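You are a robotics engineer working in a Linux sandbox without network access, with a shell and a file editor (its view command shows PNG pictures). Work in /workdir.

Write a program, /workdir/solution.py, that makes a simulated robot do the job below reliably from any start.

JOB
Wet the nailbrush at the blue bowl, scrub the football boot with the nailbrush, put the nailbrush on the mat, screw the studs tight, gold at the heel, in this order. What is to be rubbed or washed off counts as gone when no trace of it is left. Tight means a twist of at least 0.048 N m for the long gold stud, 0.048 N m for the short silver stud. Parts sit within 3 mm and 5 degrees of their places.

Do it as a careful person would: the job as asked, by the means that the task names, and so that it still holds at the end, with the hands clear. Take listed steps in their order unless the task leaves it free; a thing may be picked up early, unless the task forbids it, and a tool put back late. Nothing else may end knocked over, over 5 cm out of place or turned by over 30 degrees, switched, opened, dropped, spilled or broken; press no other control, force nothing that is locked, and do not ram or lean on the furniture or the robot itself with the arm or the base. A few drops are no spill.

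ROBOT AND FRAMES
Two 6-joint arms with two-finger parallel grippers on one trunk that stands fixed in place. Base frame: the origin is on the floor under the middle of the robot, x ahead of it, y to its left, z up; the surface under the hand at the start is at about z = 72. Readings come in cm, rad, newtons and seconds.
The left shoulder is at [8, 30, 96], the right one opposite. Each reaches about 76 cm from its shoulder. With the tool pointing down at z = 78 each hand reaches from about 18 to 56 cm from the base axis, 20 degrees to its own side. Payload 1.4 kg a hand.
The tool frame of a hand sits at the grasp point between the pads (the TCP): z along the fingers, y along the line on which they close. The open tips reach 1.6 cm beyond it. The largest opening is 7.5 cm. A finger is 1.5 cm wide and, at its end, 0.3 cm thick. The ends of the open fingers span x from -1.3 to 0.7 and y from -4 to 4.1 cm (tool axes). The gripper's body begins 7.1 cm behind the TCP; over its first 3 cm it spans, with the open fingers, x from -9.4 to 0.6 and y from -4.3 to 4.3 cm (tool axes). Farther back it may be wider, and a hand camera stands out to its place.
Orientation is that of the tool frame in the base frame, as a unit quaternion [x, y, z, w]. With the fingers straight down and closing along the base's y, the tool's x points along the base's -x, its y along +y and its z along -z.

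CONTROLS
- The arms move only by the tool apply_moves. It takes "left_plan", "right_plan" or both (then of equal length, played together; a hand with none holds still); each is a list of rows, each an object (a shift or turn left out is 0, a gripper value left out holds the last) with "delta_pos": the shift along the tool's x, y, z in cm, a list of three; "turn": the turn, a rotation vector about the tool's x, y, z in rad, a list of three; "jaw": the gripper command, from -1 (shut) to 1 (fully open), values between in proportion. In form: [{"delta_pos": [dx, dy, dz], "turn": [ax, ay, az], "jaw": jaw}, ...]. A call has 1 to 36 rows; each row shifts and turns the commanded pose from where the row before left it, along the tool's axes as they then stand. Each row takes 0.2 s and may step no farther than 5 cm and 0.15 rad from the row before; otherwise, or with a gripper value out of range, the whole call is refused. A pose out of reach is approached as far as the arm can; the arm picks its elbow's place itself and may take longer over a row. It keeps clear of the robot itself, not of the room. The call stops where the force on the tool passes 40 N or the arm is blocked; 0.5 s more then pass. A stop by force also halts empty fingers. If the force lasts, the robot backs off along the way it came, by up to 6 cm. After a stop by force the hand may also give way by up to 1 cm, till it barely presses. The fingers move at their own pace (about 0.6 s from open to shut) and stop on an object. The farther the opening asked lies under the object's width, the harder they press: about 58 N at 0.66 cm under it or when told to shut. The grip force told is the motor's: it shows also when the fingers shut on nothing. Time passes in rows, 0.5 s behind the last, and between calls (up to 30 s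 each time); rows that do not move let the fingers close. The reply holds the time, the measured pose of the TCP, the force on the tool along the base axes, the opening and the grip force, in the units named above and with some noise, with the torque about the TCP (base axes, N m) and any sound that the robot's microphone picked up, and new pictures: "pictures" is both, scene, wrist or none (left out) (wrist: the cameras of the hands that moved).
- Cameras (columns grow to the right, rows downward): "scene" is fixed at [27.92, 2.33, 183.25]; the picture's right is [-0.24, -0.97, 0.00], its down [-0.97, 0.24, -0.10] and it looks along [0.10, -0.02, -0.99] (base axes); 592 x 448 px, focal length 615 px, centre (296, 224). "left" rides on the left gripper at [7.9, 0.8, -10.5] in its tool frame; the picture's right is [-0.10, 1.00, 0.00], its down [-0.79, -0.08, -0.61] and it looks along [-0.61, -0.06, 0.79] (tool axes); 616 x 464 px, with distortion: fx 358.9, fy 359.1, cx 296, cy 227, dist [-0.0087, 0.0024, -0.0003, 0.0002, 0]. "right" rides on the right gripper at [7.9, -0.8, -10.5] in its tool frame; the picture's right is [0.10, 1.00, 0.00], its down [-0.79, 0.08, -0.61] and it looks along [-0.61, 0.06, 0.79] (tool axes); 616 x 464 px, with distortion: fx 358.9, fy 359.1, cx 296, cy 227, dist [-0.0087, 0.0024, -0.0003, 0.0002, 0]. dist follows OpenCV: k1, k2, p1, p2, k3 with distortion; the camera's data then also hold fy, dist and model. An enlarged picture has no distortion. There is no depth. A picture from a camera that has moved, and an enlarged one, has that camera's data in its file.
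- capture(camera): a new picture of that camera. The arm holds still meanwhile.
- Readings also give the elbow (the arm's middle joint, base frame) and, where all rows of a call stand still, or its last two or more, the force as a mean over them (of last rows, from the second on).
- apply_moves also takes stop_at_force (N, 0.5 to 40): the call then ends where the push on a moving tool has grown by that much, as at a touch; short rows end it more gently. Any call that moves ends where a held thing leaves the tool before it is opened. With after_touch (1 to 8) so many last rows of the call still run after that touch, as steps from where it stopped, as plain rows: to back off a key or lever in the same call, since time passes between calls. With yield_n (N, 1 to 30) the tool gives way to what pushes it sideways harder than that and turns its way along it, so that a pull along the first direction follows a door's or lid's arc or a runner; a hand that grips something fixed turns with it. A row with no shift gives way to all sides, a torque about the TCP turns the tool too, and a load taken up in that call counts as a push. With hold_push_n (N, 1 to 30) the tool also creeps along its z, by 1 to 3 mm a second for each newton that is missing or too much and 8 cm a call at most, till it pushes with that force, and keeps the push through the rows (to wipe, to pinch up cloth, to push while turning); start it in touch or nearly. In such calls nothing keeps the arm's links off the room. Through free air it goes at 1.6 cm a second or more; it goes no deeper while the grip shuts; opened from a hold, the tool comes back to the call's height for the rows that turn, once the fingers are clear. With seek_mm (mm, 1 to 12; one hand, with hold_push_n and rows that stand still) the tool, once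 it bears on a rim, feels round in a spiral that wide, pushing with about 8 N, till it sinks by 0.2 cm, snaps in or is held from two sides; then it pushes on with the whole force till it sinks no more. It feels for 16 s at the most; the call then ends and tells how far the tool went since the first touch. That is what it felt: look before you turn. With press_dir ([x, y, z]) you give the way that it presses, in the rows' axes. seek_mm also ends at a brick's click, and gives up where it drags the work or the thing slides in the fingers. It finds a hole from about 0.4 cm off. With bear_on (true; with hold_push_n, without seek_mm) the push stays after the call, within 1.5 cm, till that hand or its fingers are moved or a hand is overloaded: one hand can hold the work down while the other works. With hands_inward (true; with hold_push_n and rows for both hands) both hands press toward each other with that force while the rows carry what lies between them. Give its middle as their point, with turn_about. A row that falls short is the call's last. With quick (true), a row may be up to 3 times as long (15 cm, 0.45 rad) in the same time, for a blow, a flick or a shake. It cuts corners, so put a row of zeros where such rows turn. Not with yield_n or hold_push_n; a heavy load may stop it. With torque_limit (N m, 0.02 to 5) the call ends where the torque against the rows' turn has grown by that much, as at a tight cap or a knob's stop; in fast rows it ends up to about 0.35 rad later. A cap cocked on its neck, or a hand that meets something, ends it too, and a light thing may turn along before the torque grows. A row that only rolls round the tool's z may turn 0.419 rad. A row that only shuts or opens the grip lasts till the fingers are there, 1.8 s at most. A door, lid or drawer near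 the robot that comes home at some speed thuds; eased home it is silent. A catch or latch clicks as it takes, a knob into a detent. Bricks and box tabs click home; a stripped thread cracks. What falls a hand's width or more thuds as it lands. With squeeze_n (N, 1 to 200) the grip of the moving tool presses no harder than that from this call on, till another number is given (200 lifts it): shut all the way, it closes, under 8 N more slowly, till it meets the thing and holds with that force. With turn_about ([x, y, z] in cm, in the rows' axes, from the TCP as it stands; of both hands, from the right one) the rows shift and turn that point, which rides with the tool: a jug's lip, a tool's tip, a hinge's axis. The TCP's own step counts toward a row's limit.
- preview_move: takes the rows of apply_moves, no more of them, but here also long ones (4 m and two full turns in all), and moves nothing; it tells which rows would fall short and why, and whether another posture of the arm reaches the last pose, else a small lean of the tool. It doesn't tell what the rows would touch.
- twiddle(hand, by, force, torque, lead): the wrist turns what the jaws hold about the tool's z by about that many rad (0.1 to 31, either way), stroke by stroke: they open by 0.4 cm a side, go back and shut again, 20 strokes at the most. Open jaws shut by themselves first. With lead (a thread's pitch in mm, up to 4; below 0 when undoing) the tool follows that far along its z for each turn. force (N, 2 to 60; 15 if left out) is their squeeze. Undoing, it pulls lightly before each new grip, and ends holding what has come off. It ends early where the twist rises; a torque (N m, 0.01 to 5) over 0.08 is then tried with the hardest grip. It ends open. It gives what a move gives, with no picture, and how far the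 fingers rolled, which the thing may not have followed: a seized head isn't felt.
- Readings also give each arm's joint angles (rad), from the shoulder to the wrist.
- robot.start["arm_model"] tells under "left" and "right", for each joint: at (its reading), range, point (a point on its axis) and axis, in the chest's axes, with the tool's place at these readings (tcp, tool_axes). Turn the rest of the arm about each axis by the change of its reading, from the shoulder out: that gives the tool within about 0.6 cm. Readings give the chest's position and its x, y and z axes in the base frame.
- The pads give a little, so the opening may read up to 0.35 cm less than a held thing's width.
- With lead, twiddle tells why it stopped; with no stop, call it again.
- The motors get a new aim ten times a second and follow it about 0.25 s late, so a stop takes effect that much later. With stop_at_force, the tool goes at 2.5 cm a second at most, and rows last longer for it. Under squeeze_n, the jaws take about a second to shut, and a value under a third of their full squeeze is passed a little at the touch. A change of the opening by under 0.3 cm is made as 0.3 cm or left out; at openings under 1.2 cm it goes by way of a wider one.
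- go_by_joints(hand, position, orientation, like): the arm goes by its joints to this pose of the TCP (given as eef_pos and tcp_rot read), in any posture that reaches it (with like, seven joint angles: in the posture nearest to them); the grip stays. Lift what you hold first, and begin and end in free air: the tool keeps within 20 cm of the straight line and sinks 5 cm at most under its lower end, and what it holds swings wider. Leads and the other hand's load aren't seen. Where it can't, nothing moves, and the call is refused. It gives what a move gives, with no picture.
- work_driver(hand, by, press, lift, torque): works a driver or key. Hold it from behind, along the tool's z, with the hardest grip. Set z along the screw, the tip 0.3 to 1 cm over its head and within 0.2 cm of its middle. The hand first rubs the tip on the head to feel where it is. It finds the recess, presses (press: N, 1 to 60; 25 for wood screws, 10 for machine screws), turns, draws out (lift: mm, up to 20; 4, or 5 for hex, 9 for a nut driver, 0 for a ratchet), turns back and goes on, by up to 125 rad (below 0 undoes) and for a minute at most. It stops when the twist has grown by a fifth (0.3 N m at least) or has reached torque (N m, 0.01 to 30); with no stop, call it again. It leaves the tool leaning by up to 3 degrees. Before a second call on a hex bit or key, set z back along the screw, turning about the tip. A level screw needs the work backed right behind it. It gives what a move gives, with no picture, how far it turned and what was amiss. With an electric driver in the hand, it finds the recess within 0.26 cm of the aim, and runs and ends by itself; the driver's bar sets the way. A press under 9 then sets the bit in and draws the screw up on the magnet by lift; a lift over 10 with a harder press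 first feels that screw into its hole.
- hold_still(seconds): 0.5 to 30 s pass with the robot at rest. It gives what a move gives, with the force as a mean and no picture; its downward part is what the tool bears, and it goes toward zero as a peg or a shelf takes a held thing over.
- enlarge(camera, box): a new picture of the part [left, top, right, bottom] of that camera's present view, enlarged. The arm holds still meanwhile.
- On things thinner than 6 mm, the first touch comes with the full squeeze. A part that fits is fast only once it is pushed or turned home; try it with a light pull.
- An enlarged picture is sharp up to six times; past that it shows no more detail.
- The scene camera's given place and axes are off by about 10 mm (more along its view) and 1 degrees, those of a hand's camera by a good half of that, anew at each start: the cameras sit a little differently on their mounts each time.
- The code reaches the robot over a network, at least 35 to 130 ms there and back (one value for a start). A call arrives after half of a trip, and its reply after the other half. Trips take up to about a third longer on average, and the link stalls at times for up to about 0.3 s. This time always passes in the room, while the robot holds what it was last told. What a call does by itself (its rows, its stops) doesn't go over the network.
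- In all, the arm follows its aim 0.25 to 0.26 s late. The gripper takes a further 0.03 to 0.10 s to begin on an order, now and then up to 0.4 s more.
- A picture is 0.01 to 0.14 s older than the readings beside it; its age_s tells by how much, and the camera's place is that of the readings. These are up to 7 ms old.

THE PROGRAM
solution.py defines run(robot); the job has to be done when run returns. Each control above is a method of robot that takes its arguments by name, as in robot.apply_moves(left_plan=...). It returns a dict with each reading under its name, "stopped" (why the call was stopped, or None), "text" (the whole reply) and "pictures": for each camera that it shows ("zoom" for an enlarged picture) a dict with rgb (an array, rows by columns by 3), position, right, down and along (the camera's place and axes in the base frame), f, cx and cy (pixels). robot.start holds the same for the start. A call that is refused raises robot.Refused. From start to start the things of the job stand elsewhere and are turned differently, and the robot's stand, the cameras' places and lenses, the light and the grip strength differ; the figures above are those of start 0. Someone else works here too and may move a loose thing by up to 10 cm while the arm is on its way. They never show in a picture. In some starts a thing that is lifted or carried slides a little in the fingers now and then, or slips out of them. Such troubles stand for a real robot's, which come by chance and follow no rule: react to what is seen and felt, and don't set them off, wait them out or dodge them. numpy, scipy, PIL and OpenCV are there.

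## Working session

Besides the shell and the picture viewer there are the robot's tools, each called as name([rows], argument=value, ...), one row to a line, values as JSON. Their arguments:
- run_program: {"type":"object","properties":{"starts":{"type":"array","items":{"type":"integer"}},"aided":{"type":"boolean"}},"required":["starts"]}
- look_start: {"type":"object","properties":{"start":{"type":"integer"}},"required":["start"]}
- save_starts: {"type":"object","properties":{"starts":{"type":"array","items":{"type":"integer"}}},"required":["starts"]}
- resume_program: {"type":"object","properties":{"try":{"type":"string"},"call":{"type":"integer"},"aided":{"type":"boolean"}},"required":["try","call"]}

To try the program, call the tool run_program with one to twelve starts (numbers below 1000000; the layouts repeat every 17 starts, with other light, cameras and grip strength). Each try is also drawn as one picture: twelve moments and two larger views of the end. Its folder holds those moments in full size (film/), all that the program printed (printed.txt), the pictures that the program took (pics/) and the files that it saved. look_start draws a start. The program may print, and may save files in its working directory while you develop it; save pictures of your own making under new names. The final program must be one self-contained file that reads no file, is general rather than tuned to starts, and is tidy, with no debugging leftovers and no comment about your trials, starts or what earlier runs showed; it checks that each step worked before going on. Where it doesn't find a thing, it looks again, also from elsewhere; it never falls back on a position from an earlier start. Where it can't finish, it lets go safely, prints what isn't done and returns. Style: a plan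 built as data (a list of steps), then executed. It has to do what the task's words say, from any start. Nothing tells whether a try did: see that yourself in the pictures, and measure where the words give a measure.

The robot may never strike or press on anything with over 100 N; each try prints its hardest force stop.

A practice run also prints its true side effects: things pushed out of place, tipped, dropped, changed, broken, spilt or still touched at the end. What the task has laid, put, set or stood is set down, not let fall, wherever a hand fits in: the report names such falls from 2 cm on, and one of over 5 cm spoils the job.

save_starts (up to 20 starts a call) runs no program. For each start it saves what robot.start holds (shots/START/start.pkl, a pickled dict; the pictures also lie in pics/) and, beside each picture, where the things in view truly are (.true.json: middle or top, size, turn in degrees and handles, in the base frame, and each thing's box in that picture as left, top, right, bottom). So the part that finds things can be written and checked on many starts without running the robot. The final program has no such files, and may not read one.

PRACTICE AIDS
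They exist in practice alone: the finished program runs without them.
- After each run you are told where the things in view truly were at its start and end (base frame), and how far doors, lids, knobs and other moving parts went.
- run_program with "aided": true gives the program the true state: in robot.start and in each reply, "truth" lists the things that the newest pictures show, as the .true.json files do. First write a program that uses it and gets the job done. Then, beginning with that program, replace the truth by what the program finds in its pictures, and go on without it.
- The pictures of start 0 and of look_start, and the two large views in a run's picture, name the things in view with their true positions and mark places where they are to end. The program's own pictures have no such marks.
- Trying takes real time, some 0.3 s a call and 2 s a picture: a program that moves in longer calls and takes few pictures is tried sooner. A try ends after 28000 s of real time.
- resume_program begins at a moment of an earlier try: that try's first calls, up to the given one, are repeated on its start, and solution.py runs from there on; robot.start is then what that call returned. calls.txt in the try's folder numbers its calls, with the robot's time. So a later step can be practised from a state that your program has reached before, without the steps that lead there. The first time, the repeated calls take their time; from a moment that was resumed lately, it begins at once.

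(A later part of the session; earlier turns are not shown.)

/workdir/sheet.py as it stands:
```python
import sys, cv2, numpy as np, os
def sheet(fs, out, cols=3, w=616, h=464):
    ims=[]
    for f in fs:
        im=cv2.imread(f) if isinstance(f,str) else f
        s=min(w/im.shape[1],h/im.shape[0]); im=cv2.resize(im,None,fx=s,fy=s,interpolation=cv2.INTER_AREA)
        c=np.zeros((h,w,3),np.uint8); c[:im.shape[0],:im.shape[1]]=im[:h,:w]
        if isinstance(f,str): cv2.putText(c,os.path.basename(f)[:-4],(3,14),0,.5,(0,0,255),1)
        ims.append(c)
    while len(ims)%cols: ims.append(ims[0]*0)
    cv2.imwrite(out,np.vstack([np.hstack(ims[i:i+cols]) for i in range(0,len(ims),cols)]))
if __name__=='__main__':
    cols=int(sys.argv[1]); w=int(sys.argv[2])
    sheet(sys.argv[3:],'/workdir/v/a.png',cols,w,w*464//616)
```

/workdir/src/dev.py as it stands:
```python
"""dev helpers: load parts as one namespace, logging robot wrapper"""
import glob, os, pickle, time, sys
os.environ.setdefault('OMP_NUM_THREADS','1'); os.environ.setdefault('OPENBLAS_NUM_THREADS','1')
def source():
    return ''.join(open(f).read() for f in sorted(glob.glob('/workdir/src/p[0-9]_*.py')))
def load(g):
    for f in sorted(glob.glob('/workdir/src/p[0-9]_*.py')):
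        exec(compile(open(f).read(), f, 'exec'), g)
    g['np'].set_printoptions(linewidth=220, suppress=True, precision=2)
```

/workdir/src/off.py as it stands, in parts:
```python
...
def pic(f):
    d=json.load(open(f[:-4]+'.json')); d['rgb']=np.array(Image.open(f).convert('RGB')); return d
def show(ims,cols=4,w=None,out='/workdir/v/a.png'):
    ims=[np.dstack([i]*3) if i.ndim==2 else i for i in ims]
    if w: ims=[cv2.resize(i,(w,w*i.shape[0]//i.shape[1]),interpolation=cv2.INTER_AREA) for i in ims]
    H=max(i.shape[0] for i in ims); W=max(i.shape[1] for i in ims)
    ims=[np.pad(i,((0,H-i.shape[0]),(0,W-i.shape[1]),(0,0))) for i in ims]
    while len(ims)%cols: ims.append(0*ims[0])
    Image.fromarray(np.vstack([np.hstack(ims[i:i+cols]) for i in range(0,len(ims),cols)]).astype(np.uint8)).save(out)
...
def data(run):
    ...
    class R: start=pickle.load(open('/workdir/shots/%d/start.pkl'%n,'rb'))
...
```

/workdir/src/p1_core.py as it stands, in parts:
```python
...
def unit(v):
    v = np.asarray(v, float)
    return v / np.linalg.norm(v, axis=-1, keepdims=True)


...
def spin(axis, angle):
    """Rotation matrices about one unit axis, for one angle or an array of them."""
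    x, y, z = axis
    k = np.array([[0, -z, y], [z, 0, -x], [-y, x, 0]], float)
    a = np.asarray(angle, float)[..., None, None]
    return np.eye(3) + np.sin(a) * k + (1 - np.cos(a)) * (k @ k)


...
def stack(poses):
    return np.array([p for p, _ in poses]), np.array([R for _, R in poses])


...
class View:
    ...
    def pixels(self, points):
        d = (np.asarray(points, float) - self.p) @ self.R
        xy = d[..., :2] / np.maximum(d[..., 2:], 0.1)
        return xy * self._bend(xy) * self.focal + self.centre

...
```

```bash
cd /workdir; head -8 runs/015_start0/log.txt | cut -c1-200; for s in 51 34; do echo == $s; cut -c1-210 runs/015_start$s/log.txt | grep -v Traceback | head -42; done; python3 - <<'E'
exec(open('/workdir/src/off.py').read())
ims=[]
for s in (17,34):
    D=[d for d in data('runs/015_start%d'%s) if d['tag'][0]=='m']
    for d in [D[i] for i in (0,1,2,3,4,8)]:
        v=d['view']; g=np.stack(np.meshgrid(np.arange(-7,7,.05),np.arange(14,-14,-.05)),-1)
        at=v.pixels(np.dstack([g+[50,9],0*g[...,0]+86.4])).astype(np.float32)
        ims.append(cv2.remap(v.rgb,at[...,0],at[...,1],cv2.INTER_LINEAR))
show(ims,6,220)
E
```

```text
cal 76 [ 0.62  0.47  1.15  1.1   1.44 -0.27] False 0 
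cal 76 [ 0.34  0.5   0.91  1.36  1.08 -0.89] False 0 
cal 76 [ 0.61  0.98  0.57  1.46  1.5  -0.5 ] False 0 
cal 76 [0.9  0.39 1.27 0.97 1.89 0.5 ] False 0 
cal 76 [1.08 0.71 0.76 1.32 2.25 1.04] False 0 
Traceback (most recent call last):
  File "<string>", line 24, in run
  File "solution.py", line 8, in run
== 51
cal 72 [ 0.62  0.46  1.16  1.09  1.44 -0.27] False 0 
cal 72 [ 0.56  0.92  0.66  1.35  1.37 -0.74] False 0 
cal 72 [0.84 0.73 0.6  1.41 1.79 0.48] True 6 0.32
cal 72 [1.08 0.72 0.75 1.33 2.25 1.04] True 6 0.36
cal 72 [0.99 0.23 1.3  1.11 1.93 0.58] False 0 
calibrated right True 0.41 off [ 0.5   0.21 -0.92 -2.59  1.23  2.52] shift [-1.42 -0.18 -0.22] cam [-0.19  0.07  0.06] [-0.52  0.16 -0.71] lash [0.18 0.05 0.04 0.04 0.1  0.08]
at t31 at [ 0.11 -0.06 -1.12] yaw -265.4 open 7.51 grip 0.0 F [-0.6  0.4  1.3] M [-0.09, 0.01, -0.04]  
shut t33 at [ 0.13 -0.02 -1.11] yaw -265.2 open 3.74 grip 58.1 F [-0.11  0.44  0.44] M [-0.07, 0.0, -0.04]  
lift t35 at [ 0.08 -0.01  8.83] yaw -266.2 open 3.74 grip 58.1 F [ 0.3  0.  -2.5] M [0.04, -0.08, 0.01]  
{'name': 'nailbrush', 'centre': [37.1, -24.2, 84.0], 'size': [10.5, 3.8, 3.7], 'yaw': 93.0, 'tilt': 1, 'foot_top_z': [82.1, 85.9]} [ 37.18 -24.21  84.83]
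{'name': 'nailbrush', 'centre': [54.1, -23.8, 83.7], 'size': [10.5, 3.8, 3.7], 'yaw': 11.0, 'tilt': 2, 'foot_top_z': [81.7, 85.8]}
off [-0.39  0.05 -0.  ]
dip 3.0 t41 at [-0.12 -0.08  2.49] yaw 11.7 open 3.74 grip 57.7 F [0.59 0.41 1.66] M [0.03, 0.09, -0.04]  
    [54.3, -24.0, 78.7] [54.9, -23.9, 74.5]
dip 2.0 t43 at [-0.27 -0.14  1.46] yaw 11.3 open 3.74 grip 58.0 F [0.3  0.64 1.66] M [-0.06, 0.09, 0.01]  
    [54.2, -24.0, 77.7] [54.9, -23.9, 74.5]
dip 1.0 t44 at [-0.16 -0.07  0.51] yaw 11.4 open 3.74 grip 58.0 F [0.63 0.34 1.88] M [-0.01, 0.1, -0.03]  
    [54.3, -23.9, 76.7] [54.9, -23.9, 74.5]
dip 0.3 t46 at [-0.12 -0.05 -0.17] yaw 11.5 open 3.74 grip 57.8 F [-1.85  0.69  1.59] M [0.02, 0.09, -0.06]  
    [54.3, -23.9, 76.0] [54.9, -23.9, 74.5]
dip -0.3 t47 at [ 0.11 -0.04 -0.52] yaw 11.4 open 3.74 grip 58.0 F [-0.12  0.04  1.59] M [0.03, 0.09, 0.05]  
    [54.5, -23.9, 75.7] [54.9, -23.9, 74.5]
dip -0.8 t48 at [ 0.13 -0.09 -1.02] yaw 11.5 open 3.74 grip 58.2 F [0.33 0.73 1.72] M [0.03, 0.12, -0.04]  
    [54.5, -24.0, 75.2] [54.9, -23.9, 74.5]
touch 1.0 t58 at [-0.2  -6.11  3.71] yaw 50.1 open 3.74 grip 57.5 F [2.43 1.95 1.23] M [-0.1, 0.05, 0.01]  
touch 0.5 t59 at [-0.19 -6.14  2.91] yaw 49.8 open 3.74 grip 57.5 F [0.24 0.58 1.97] M [-0.1, 0.0, -0.01]  
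touch 0.2 t61 at [-0.05 -6.02  2.85] yaw 49.8 open 3.74 grip 57.3 F [0.12 0.36 2.39] M [-0.03, 0.0, -0.08]  
touch 0.0 t62 at [ 0.05 -5.96  2.77] yaw 49.9 open 3.74 grip 57.5 F [-0.23  0.23  3.25] M [-0.01, -0.01, -0.07]  
touch -0.2 t63 at [ 0.07 -5.94  2.75] yaw 49.9 open 3.74 grip 57.8 F [-0.35 -0.01  4.18] M [-0.06, 0.03, -0.09]  
touch -0.4 t64 at [ 0.07 -5.93  2.75] yaw 49.9 open 3.74 grip 57.7 F [0.5  0.83 6.54] M [-0.21, 0.08, -0.08]  
touch -0.7 t66 at [ 0.1  -5.93  2.75] yaw 49.9 open 3.74 grip 57.4 F [0.64 0.61 7.94] M [-0.28, 0.14, -0.11]  
touch -1.0 t67 at [ 0.14 -5.91  2.74] yaw 49.9 open 3.74 grip 57.8 F [0.08 0.38 9.66] M [-0.31, 0.1, -0.08]  
{'name': 'nailbrush', 'centre': [50.0, 2.9, 88.3], 'size': [10.5, 3.8, 3.7], 'yaw': 49.0, 'tilt': 1, 'foot_top_z': [86.4, 90.2]}
  File "<string>", line 24, in run
  File "solution.py", line 47, in run
    A.line(at(boot.p+[0,7,d],y),step=1.6,rest=0); say('fwd',A,G,boot.p)
    ~~~~~~^^^^^^^^^^^^^^^^^^^^^^^^^^^^^^^^^^^^^^
  File "/workdir/src/p2_arm.py", line 177, in line
    return self.follow(between(self.pose(), pose, step, turn, about), **options)
           ~~~~~~~~~~~^^^^^^^^^^^^^^^^^^^^^^^^^^^^^^^^^^^^^^^^^^^^^^^^^^^^^^^^^^
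  File "/workdir/src/p2_arm.py", line 173, in follow
    aims = self.aims(self.joints(*stack(poses)))
== 34
cal 72 [ 0.62  0.46  1.16  1.09  1.44 -0.27] False 0 
cal 72 [ 0.56  0.92  0.66  1.35  1.37 -0.74] False 0 
cal 72 [0.84 0.72 0.61 1.41 1.79 0.48] True 6 0.28
cal 72 [1.08 0.72 0.75 1.32 2.25 1.04] True 6 0.31
cal 72 [0.99 0.23 1.3  1.11 1.93 0.58] False 0 
calibrated right True 0.34 off [ 0.45 -0.16 -1.02 -2.04  1.05  2.61] shift [-1.2  -0.03 -0.49] cam [-0.43 -0.14  0.07] [-0.43  0.1  -0.51] lash [0.18 0.06 0.04 0.04 0.1  0.08]
at t28 at [ 0.11 -0.04 -1.03] yaw -266.3 open 7.50 grip 0.1 F [ 2.3 -1.  -1.8] M [-0.03, 0.04, 0.0]  
shut t30 at [ 0.26 -0.05 -1.04] yaw -266.3 open 3.70 grip 57.9 F [ 2.96 -0.98 -0.33] M [-0.03, 0.01, 0.04]  
lift t32 at [ 0.09 -0.04  8.91] yaw -266.0 open 3.70 grip 57.8 F [-0.4  1.1 -2.5] M [-0.02, -0.04, -0.04]  
{'name': 'nailbrush', 'centre': [37.0, -24.2, 84.0], 'size': [10.5, 3.8, 3.7], 'yaw': 94.0, 'tilt': 1, 'foot_top_z': [82.1, 85.9]} [ 37.19 -24.24  84.91]
{'name': 'nailbrush', 'centre': [52.9, -24.3, 83.7], 'size': [10.5, 3.8, 3.7], 'yaw': 12.0, 'tilt': 30, 'foot_top_z': [79.4, 87.9]}
off [-0. -0. -0.]
dip 4.0 t38 at [-1.37 -0.24  3.69] yaw 11.3 open 3.70 grip 57.9 F [ 0.74 -0.52  1.31] M [0.03, 0.1, 0.03]  
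    [52.8, -24.3, 79.7] [54.9, -23.9, 74.5]
dip 3.0 t39 at [-1.39 -0.23  2.68] yaw 11.3 open 3.70 grip 58.0 F [0.9  0.07 1.2 ] M [0.05, 0.07, -0.01]  
    [52.7, -24.3, 78.7] [54.9, -23.9, 74.5]
dip 2.0 t41 at [-1.56 -0.29  1.6 ] yaw 11.6 open 3.70 grip 57.4 F [-0.72 -0.09  1.52] M [0.03, 0.07, -0.03]  
    [52.6, -24.4, 77.6] [54.9, -23.9, 74.5]
dip 1.5 t42 at [-1.51 -0.29  1.22] yaw 11.6 open 3.70 grip 57.6 F [-3.15 -0.66  0.7 ] M [0.02, 0.04, 0.01]  
    [52.6, -24.4, 77.3] [54.9, -23.9, 74.5]
touch 1.0 t51 at [-0.26 -6.18  3.14] yaw 50.1 open 3.70 grip 58.1 F [0.39 0.65 1.68] M [-0.03, 0.09, -0.05]  
touch 0.5 t52 at [-0.2  -6.1   2.91] yaw 50.0 open 3.70 grip 58.0 F [4.93 3.22 0.91] M [-0.13, 0.0, 0.03]  
touch 0.2 t54 at [-0.12 -6.04  2.85] yaw 49.8 open 3.70 grip 58.6 F [2.81 2.28 2.35] M [-0.14, 0.06, 0.0]  
touch 0.0 t55 at [-0.09 -6.03  2.92] yaw 49.9 open 3.70 grip 58.2 F [1.43 1.68 4.4 ] M [-0.22, 0.13, -0.06]  
touch -0.2 t56 at [-0.08 -6.    2.87] yaw 50.0 open 3.70 grip 57.9 F [0.9  1.1  7.72] M [-0.31, 0.18, -0.1]  
touch -0.4 t57 at [-0.06 -6.02  2.87] yaw 50.0 open 3.70 grip 57.9 F [-0.43  0.17  7.47] M [-0.28, 0.12, -0.12]  
touch -0.7 t58 at [ 0.04 -5.9   2.87] yaw 50.1 open 3.70 grip 57.5 F [-0.07  0.4   8.06] M [-0.26, 0.21, -0.09]  
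touch -1.0 t60 at [ 0.07 -5.9   2.85] yaw 50.1 open 3.70 grip 57.8 F [-0.44  0.15  9.59] M [-0.21, 0.24, 0.01]  
{'name': 'nailbrush', 'centre': [49.9, 2.9, 88.2], 'size': [10.5, 3.8, 3.7], 'yaw': 50.0, 'tilt': 0, 'foot_top_z': [86.4, 90.1]}
fwd t62 at [0.36 0.09 2.98] yaw 50.0 open 3.70 grip 57.2 F [-6.7 -6.2  0.1] M [0.0, 0.03, 0.1]  
back t64 at [  0.39 -13.06   2.9 ] yaw 49.8 open 3.70 grip 57.8 F [ 4.6  2.4 -0.1] M [-0.06, 0.03, -0.06]  
fwd t73 at [ 5.41 -9.4   2.56] yaw 42.1 open 3.70 grip 58.0 F [ -0.3 -18.6   2.7] M [-0.37, -0.08, 0.63]  
back t75 at [  1.52 -14.59   2.6 ] yaw 46.2 open 3.70 grip 57.8 F [ 7.8  0.4 -0.6] M [-0.2, -0.05, -0.16]  
fwd t85 at [ 5.35 -9.43  2.57] yaw 41.9 open 3.70 grip 58.2 F [ -1.3 -19.1   2.1] M [-0.4, -0.03, 0.65]  
back t87 at [  1.52 -14.61   2.55] yaw 46.4 open 3.70 grip 58.5 F [ 8.   0.6 -1. ] M [-0.2, -0.02, -0.17]  
fwd t96 at [ 5.39 -9.33  2.58] yaw 42.1 open 3.70 grip 58.2 F [  0.2 -18.5   2.1] M [-0.34, -0.09, 0.69]  
back t98 at [  1.49 -14.64   2.5 ] yaw 46.4 open 3.70 grip 57.8 F [ 8.3  2.  -0.7] M [-0.15, -0.05, -0.19]  
fwd t108 at [ 5.34 -9.46  2.48] yaw 41.7 open 3.70 grip 58.5 F [ -1.5 -19.6   2.7] M [-0.39, -0.07, 0.64]  
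back t110 at [  1.53 -14.56   2.59] yaw 46.1 open 3.70 grip 58.0 F [ 8.6  1.1 -1.1] M [-0.18, -0.08, -0.16]  
fwd t114 at [ 5.27 -9.51  2.46] yaw 41.5 open 3.70 grip 57.6 F [  0.5 -19.2   3.1] M [-0.36, -0.08, 0.65]  
back t116 at [  1.37 -14.67   2.49] yaw 46.0 open 3.70 grip 58.0 F [ 8.2  0.2 -1.1] M [-0.21, -0.06, -0.23]  
fwd t119 at [ 5.27 -9.49  2.4 ] yaw 41.6 open 3.70 grip 57.5 F [ -1.1 -19.2   1.2] M [-0.34, -0.07, 0.64]  
```

View /workdir/v/a.png

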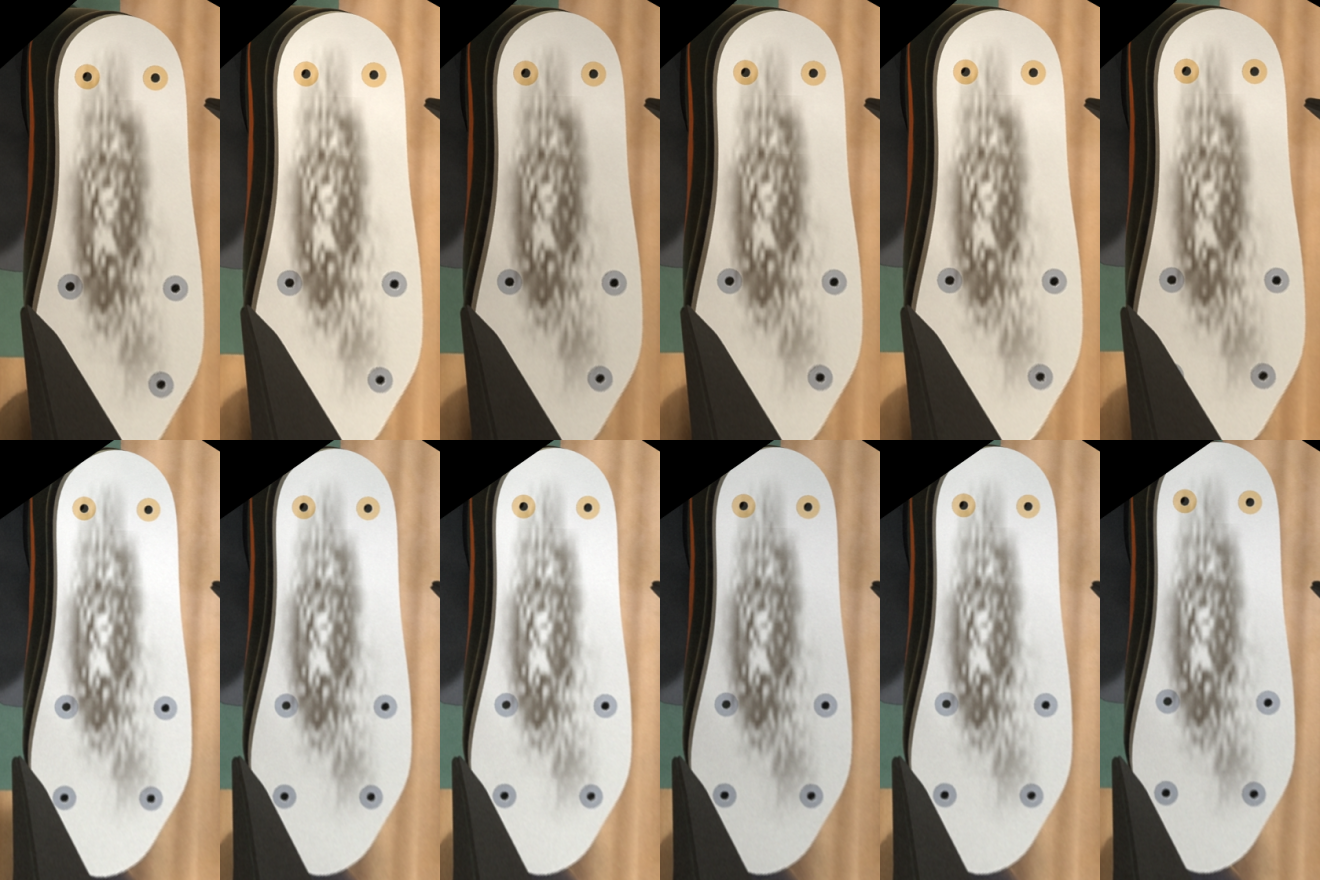

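```bash
cd /workdir; python3 - <<'E'
exec(open('/workdir/src/off.py').read())
D=data('runs/015_start51'); print([d['tag'] for d in D])
g=lambda t,i=0:[d for d in D if d['tag']==t][i]['view'].rgb
fs=sorted(glob.glob('runs/015_start0/pics/0*_right.png'))[1:4]
show([g('pre'),g('at'),g('over'),g('dip',2),g('dip',5),g('dipscene',5),g('out'),g('touch'),g('bowl')]+[pic(f)['rgb'] for f in fs],3,500)
E
```

```text
['bowl', 'pre', 'at', 'held', 'over', 'dip', 'dipscene', 'dip', 'dipscene', 'dip', 'dipscene', 'dip', 'dipscene', 'dip', 'dipscene', 'dip', 'dipscene', 'out', 'm0', 'touch']
```

View /workdir/v/a.png

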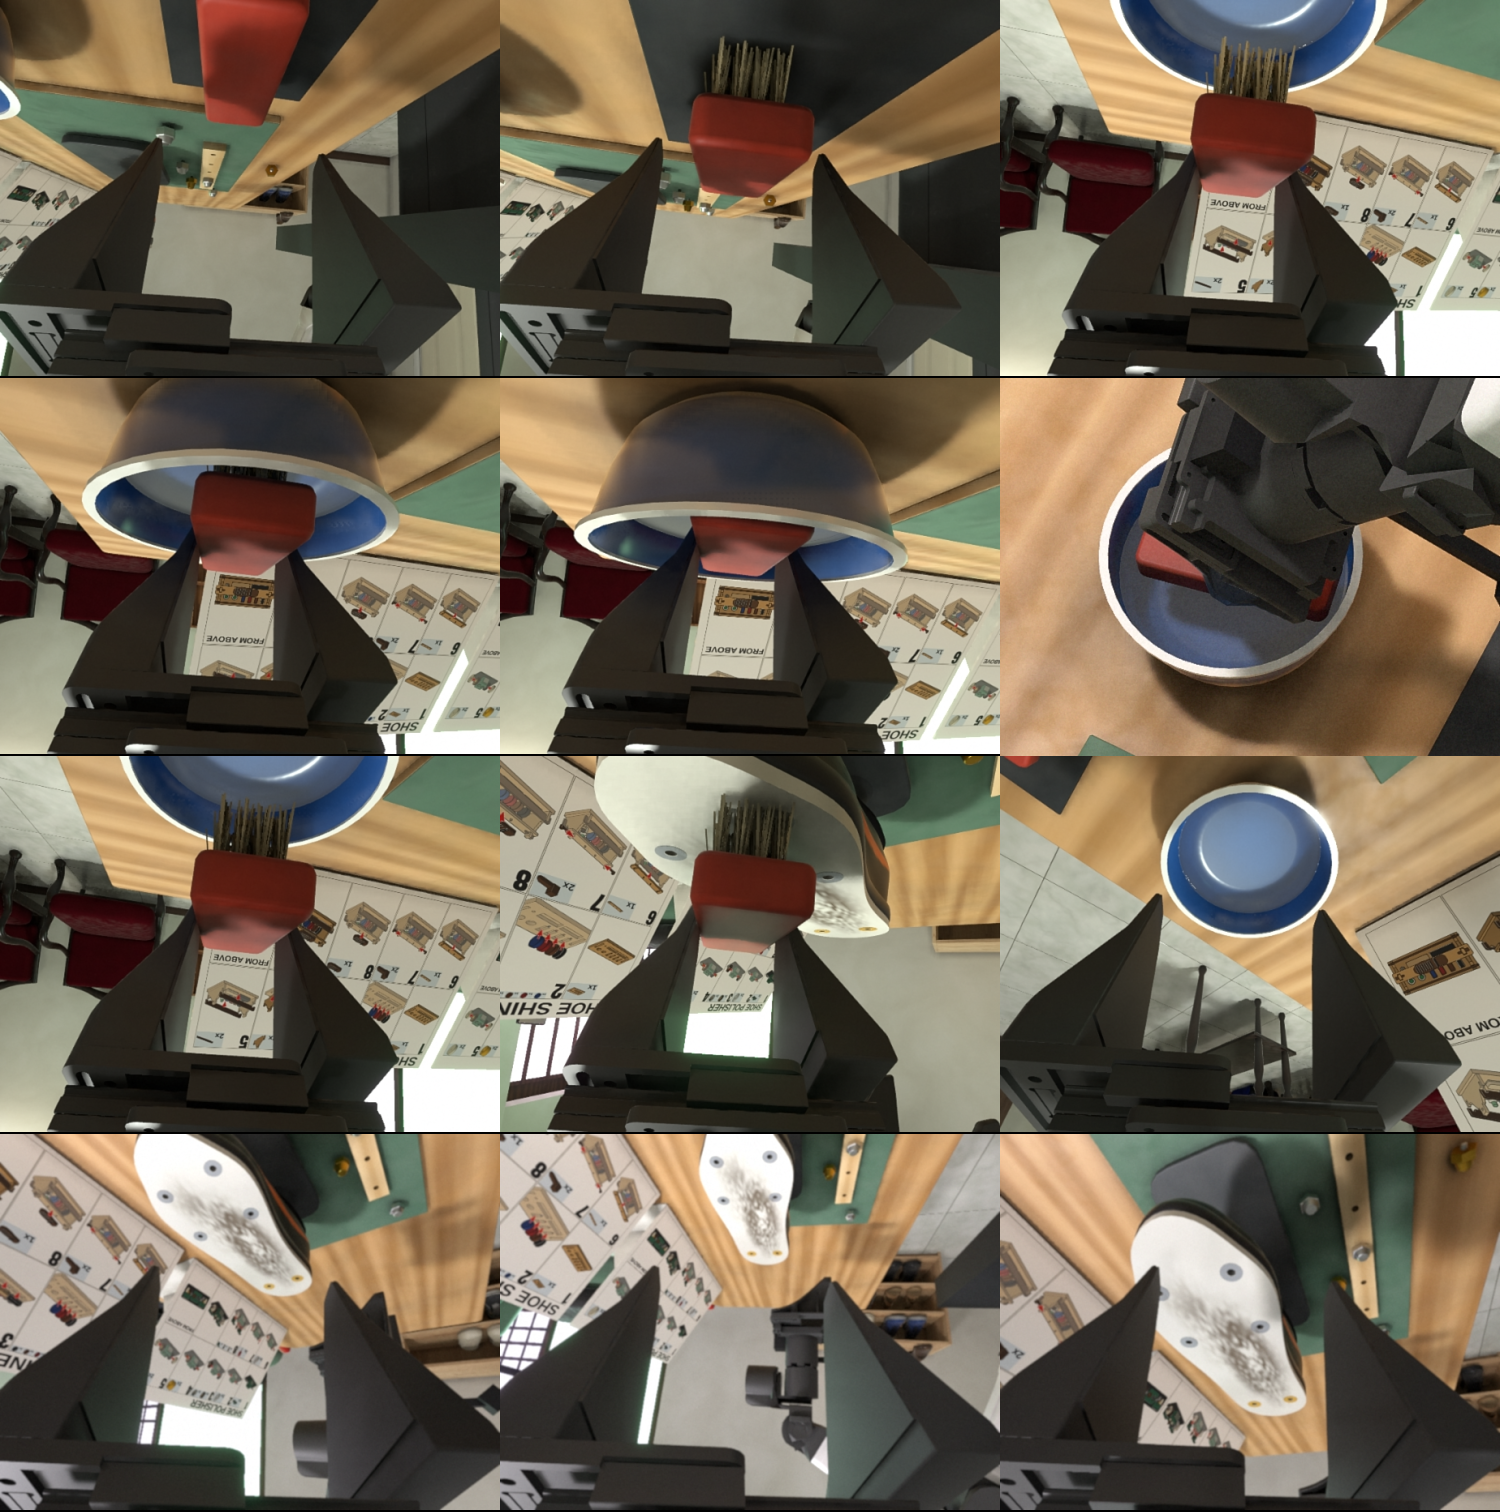

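```bash
cd /workdir
python3 - <<'E'
exec(open('/workdir/src/off.py').read())
for n in range(17):
    s=pickle.load(open('shots/%d/start.pkl'%n,'rb')); c=s['pictures']['scene']; print(n,np.round(c['position']),c['rgb'].shape[:2],round(c['f']),end=' | ')
D=data('runs/015_start51'); print()
g=lambda t,i=0:[d for d in D if d['tag']==t][i]
# rounded slab test
def slab_edges(p,R,eye,half,r,zc):
    eye=(eye-p)@R-[0,0,zc]; inner=np.array(half)-r; P=[]
    t=np.linspace(-1,1,15)
    for k in range(3):
        i,j=(k+1)%3,(k+2)%3
        for si,sj in itertools.product((-1,1),repeat=2):
            c=np.zeros(3); c[i],c[j]=si*inner[i],sj*inner[j]
            d=eye-c; d[k]=0; n=np.cross(np.eye(3)[k],unit(d))
            for sg in(-1,1):
                m=sg*n*np.sqrt(1-(r/np.linalg.norm(d))**2)+unit(d)*r/np.linalg.norm(d)
                if m[i]*si>=0 and m[j]*sj>=0: P.append(c+r*m+t[:,None]*inner[k]*np.eye(3)[k])
    return p+(np.vstack(P)+[0,0,zc])@R.T
ims=[]
for d in (g('at'),g('pre')):
    v=d['view']; im=cv2.resize((255*(v.rgb/255)**.6).astype(np.uint8),None,fx=3,fy=3,interpolation=cv2.INTER_CUBIC)
    P=slab_edges(np.array([37.1,-24.2,75.95]),spin(UP,94*DEG),v.p,(5.25,1.9,.85),.35,-.85)
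    for a in v.pixels(P): cv2.circle(im,tuple(((a+.5)*3).astype(int)),2,(0,255,0),-1)
    ims.append(im[:800,550:1300])
show(ims,2)
E
```

```text
0 [ 28.   2. 183.] (448, 592) 615 | 1 [ 96.  12. 163.] (448, 592) 589 | 2 [ 72.   9. 181.] (448, 592) 486 | 3 [ 11.   6. 179.] (448, 592) 534 | 4 [ 76.  74. 144.] (448, 592) 538 | 5 [ 35.  17. 179.] (448, 592) 493 | 6 [105.  16. 159.] (448, 592) 589 | 7 [ -1. 100. 156.] (448, 592) 615 | 8 [ 98.  34. 149.] (448, 592) 590 | 9 [ 75.  73. 140.] (448, 592) 561 | 10 [ 81.  64. 143.] (448, 592) 578 | 11 [ 83.  -3. 165.] (448, 592) 532 | 12 [ 91.   9. 165.] (448, 592) 574 | 13 [ 93.  32. 169.] (448, 592) 582 | 14 [ 93.  33. 163.] (448, 592) 615 | 15 [  8.  78. 141.] (448, 592) 508 | 16 [ 53.   6. 180.] (448, 592) 468 | 
```

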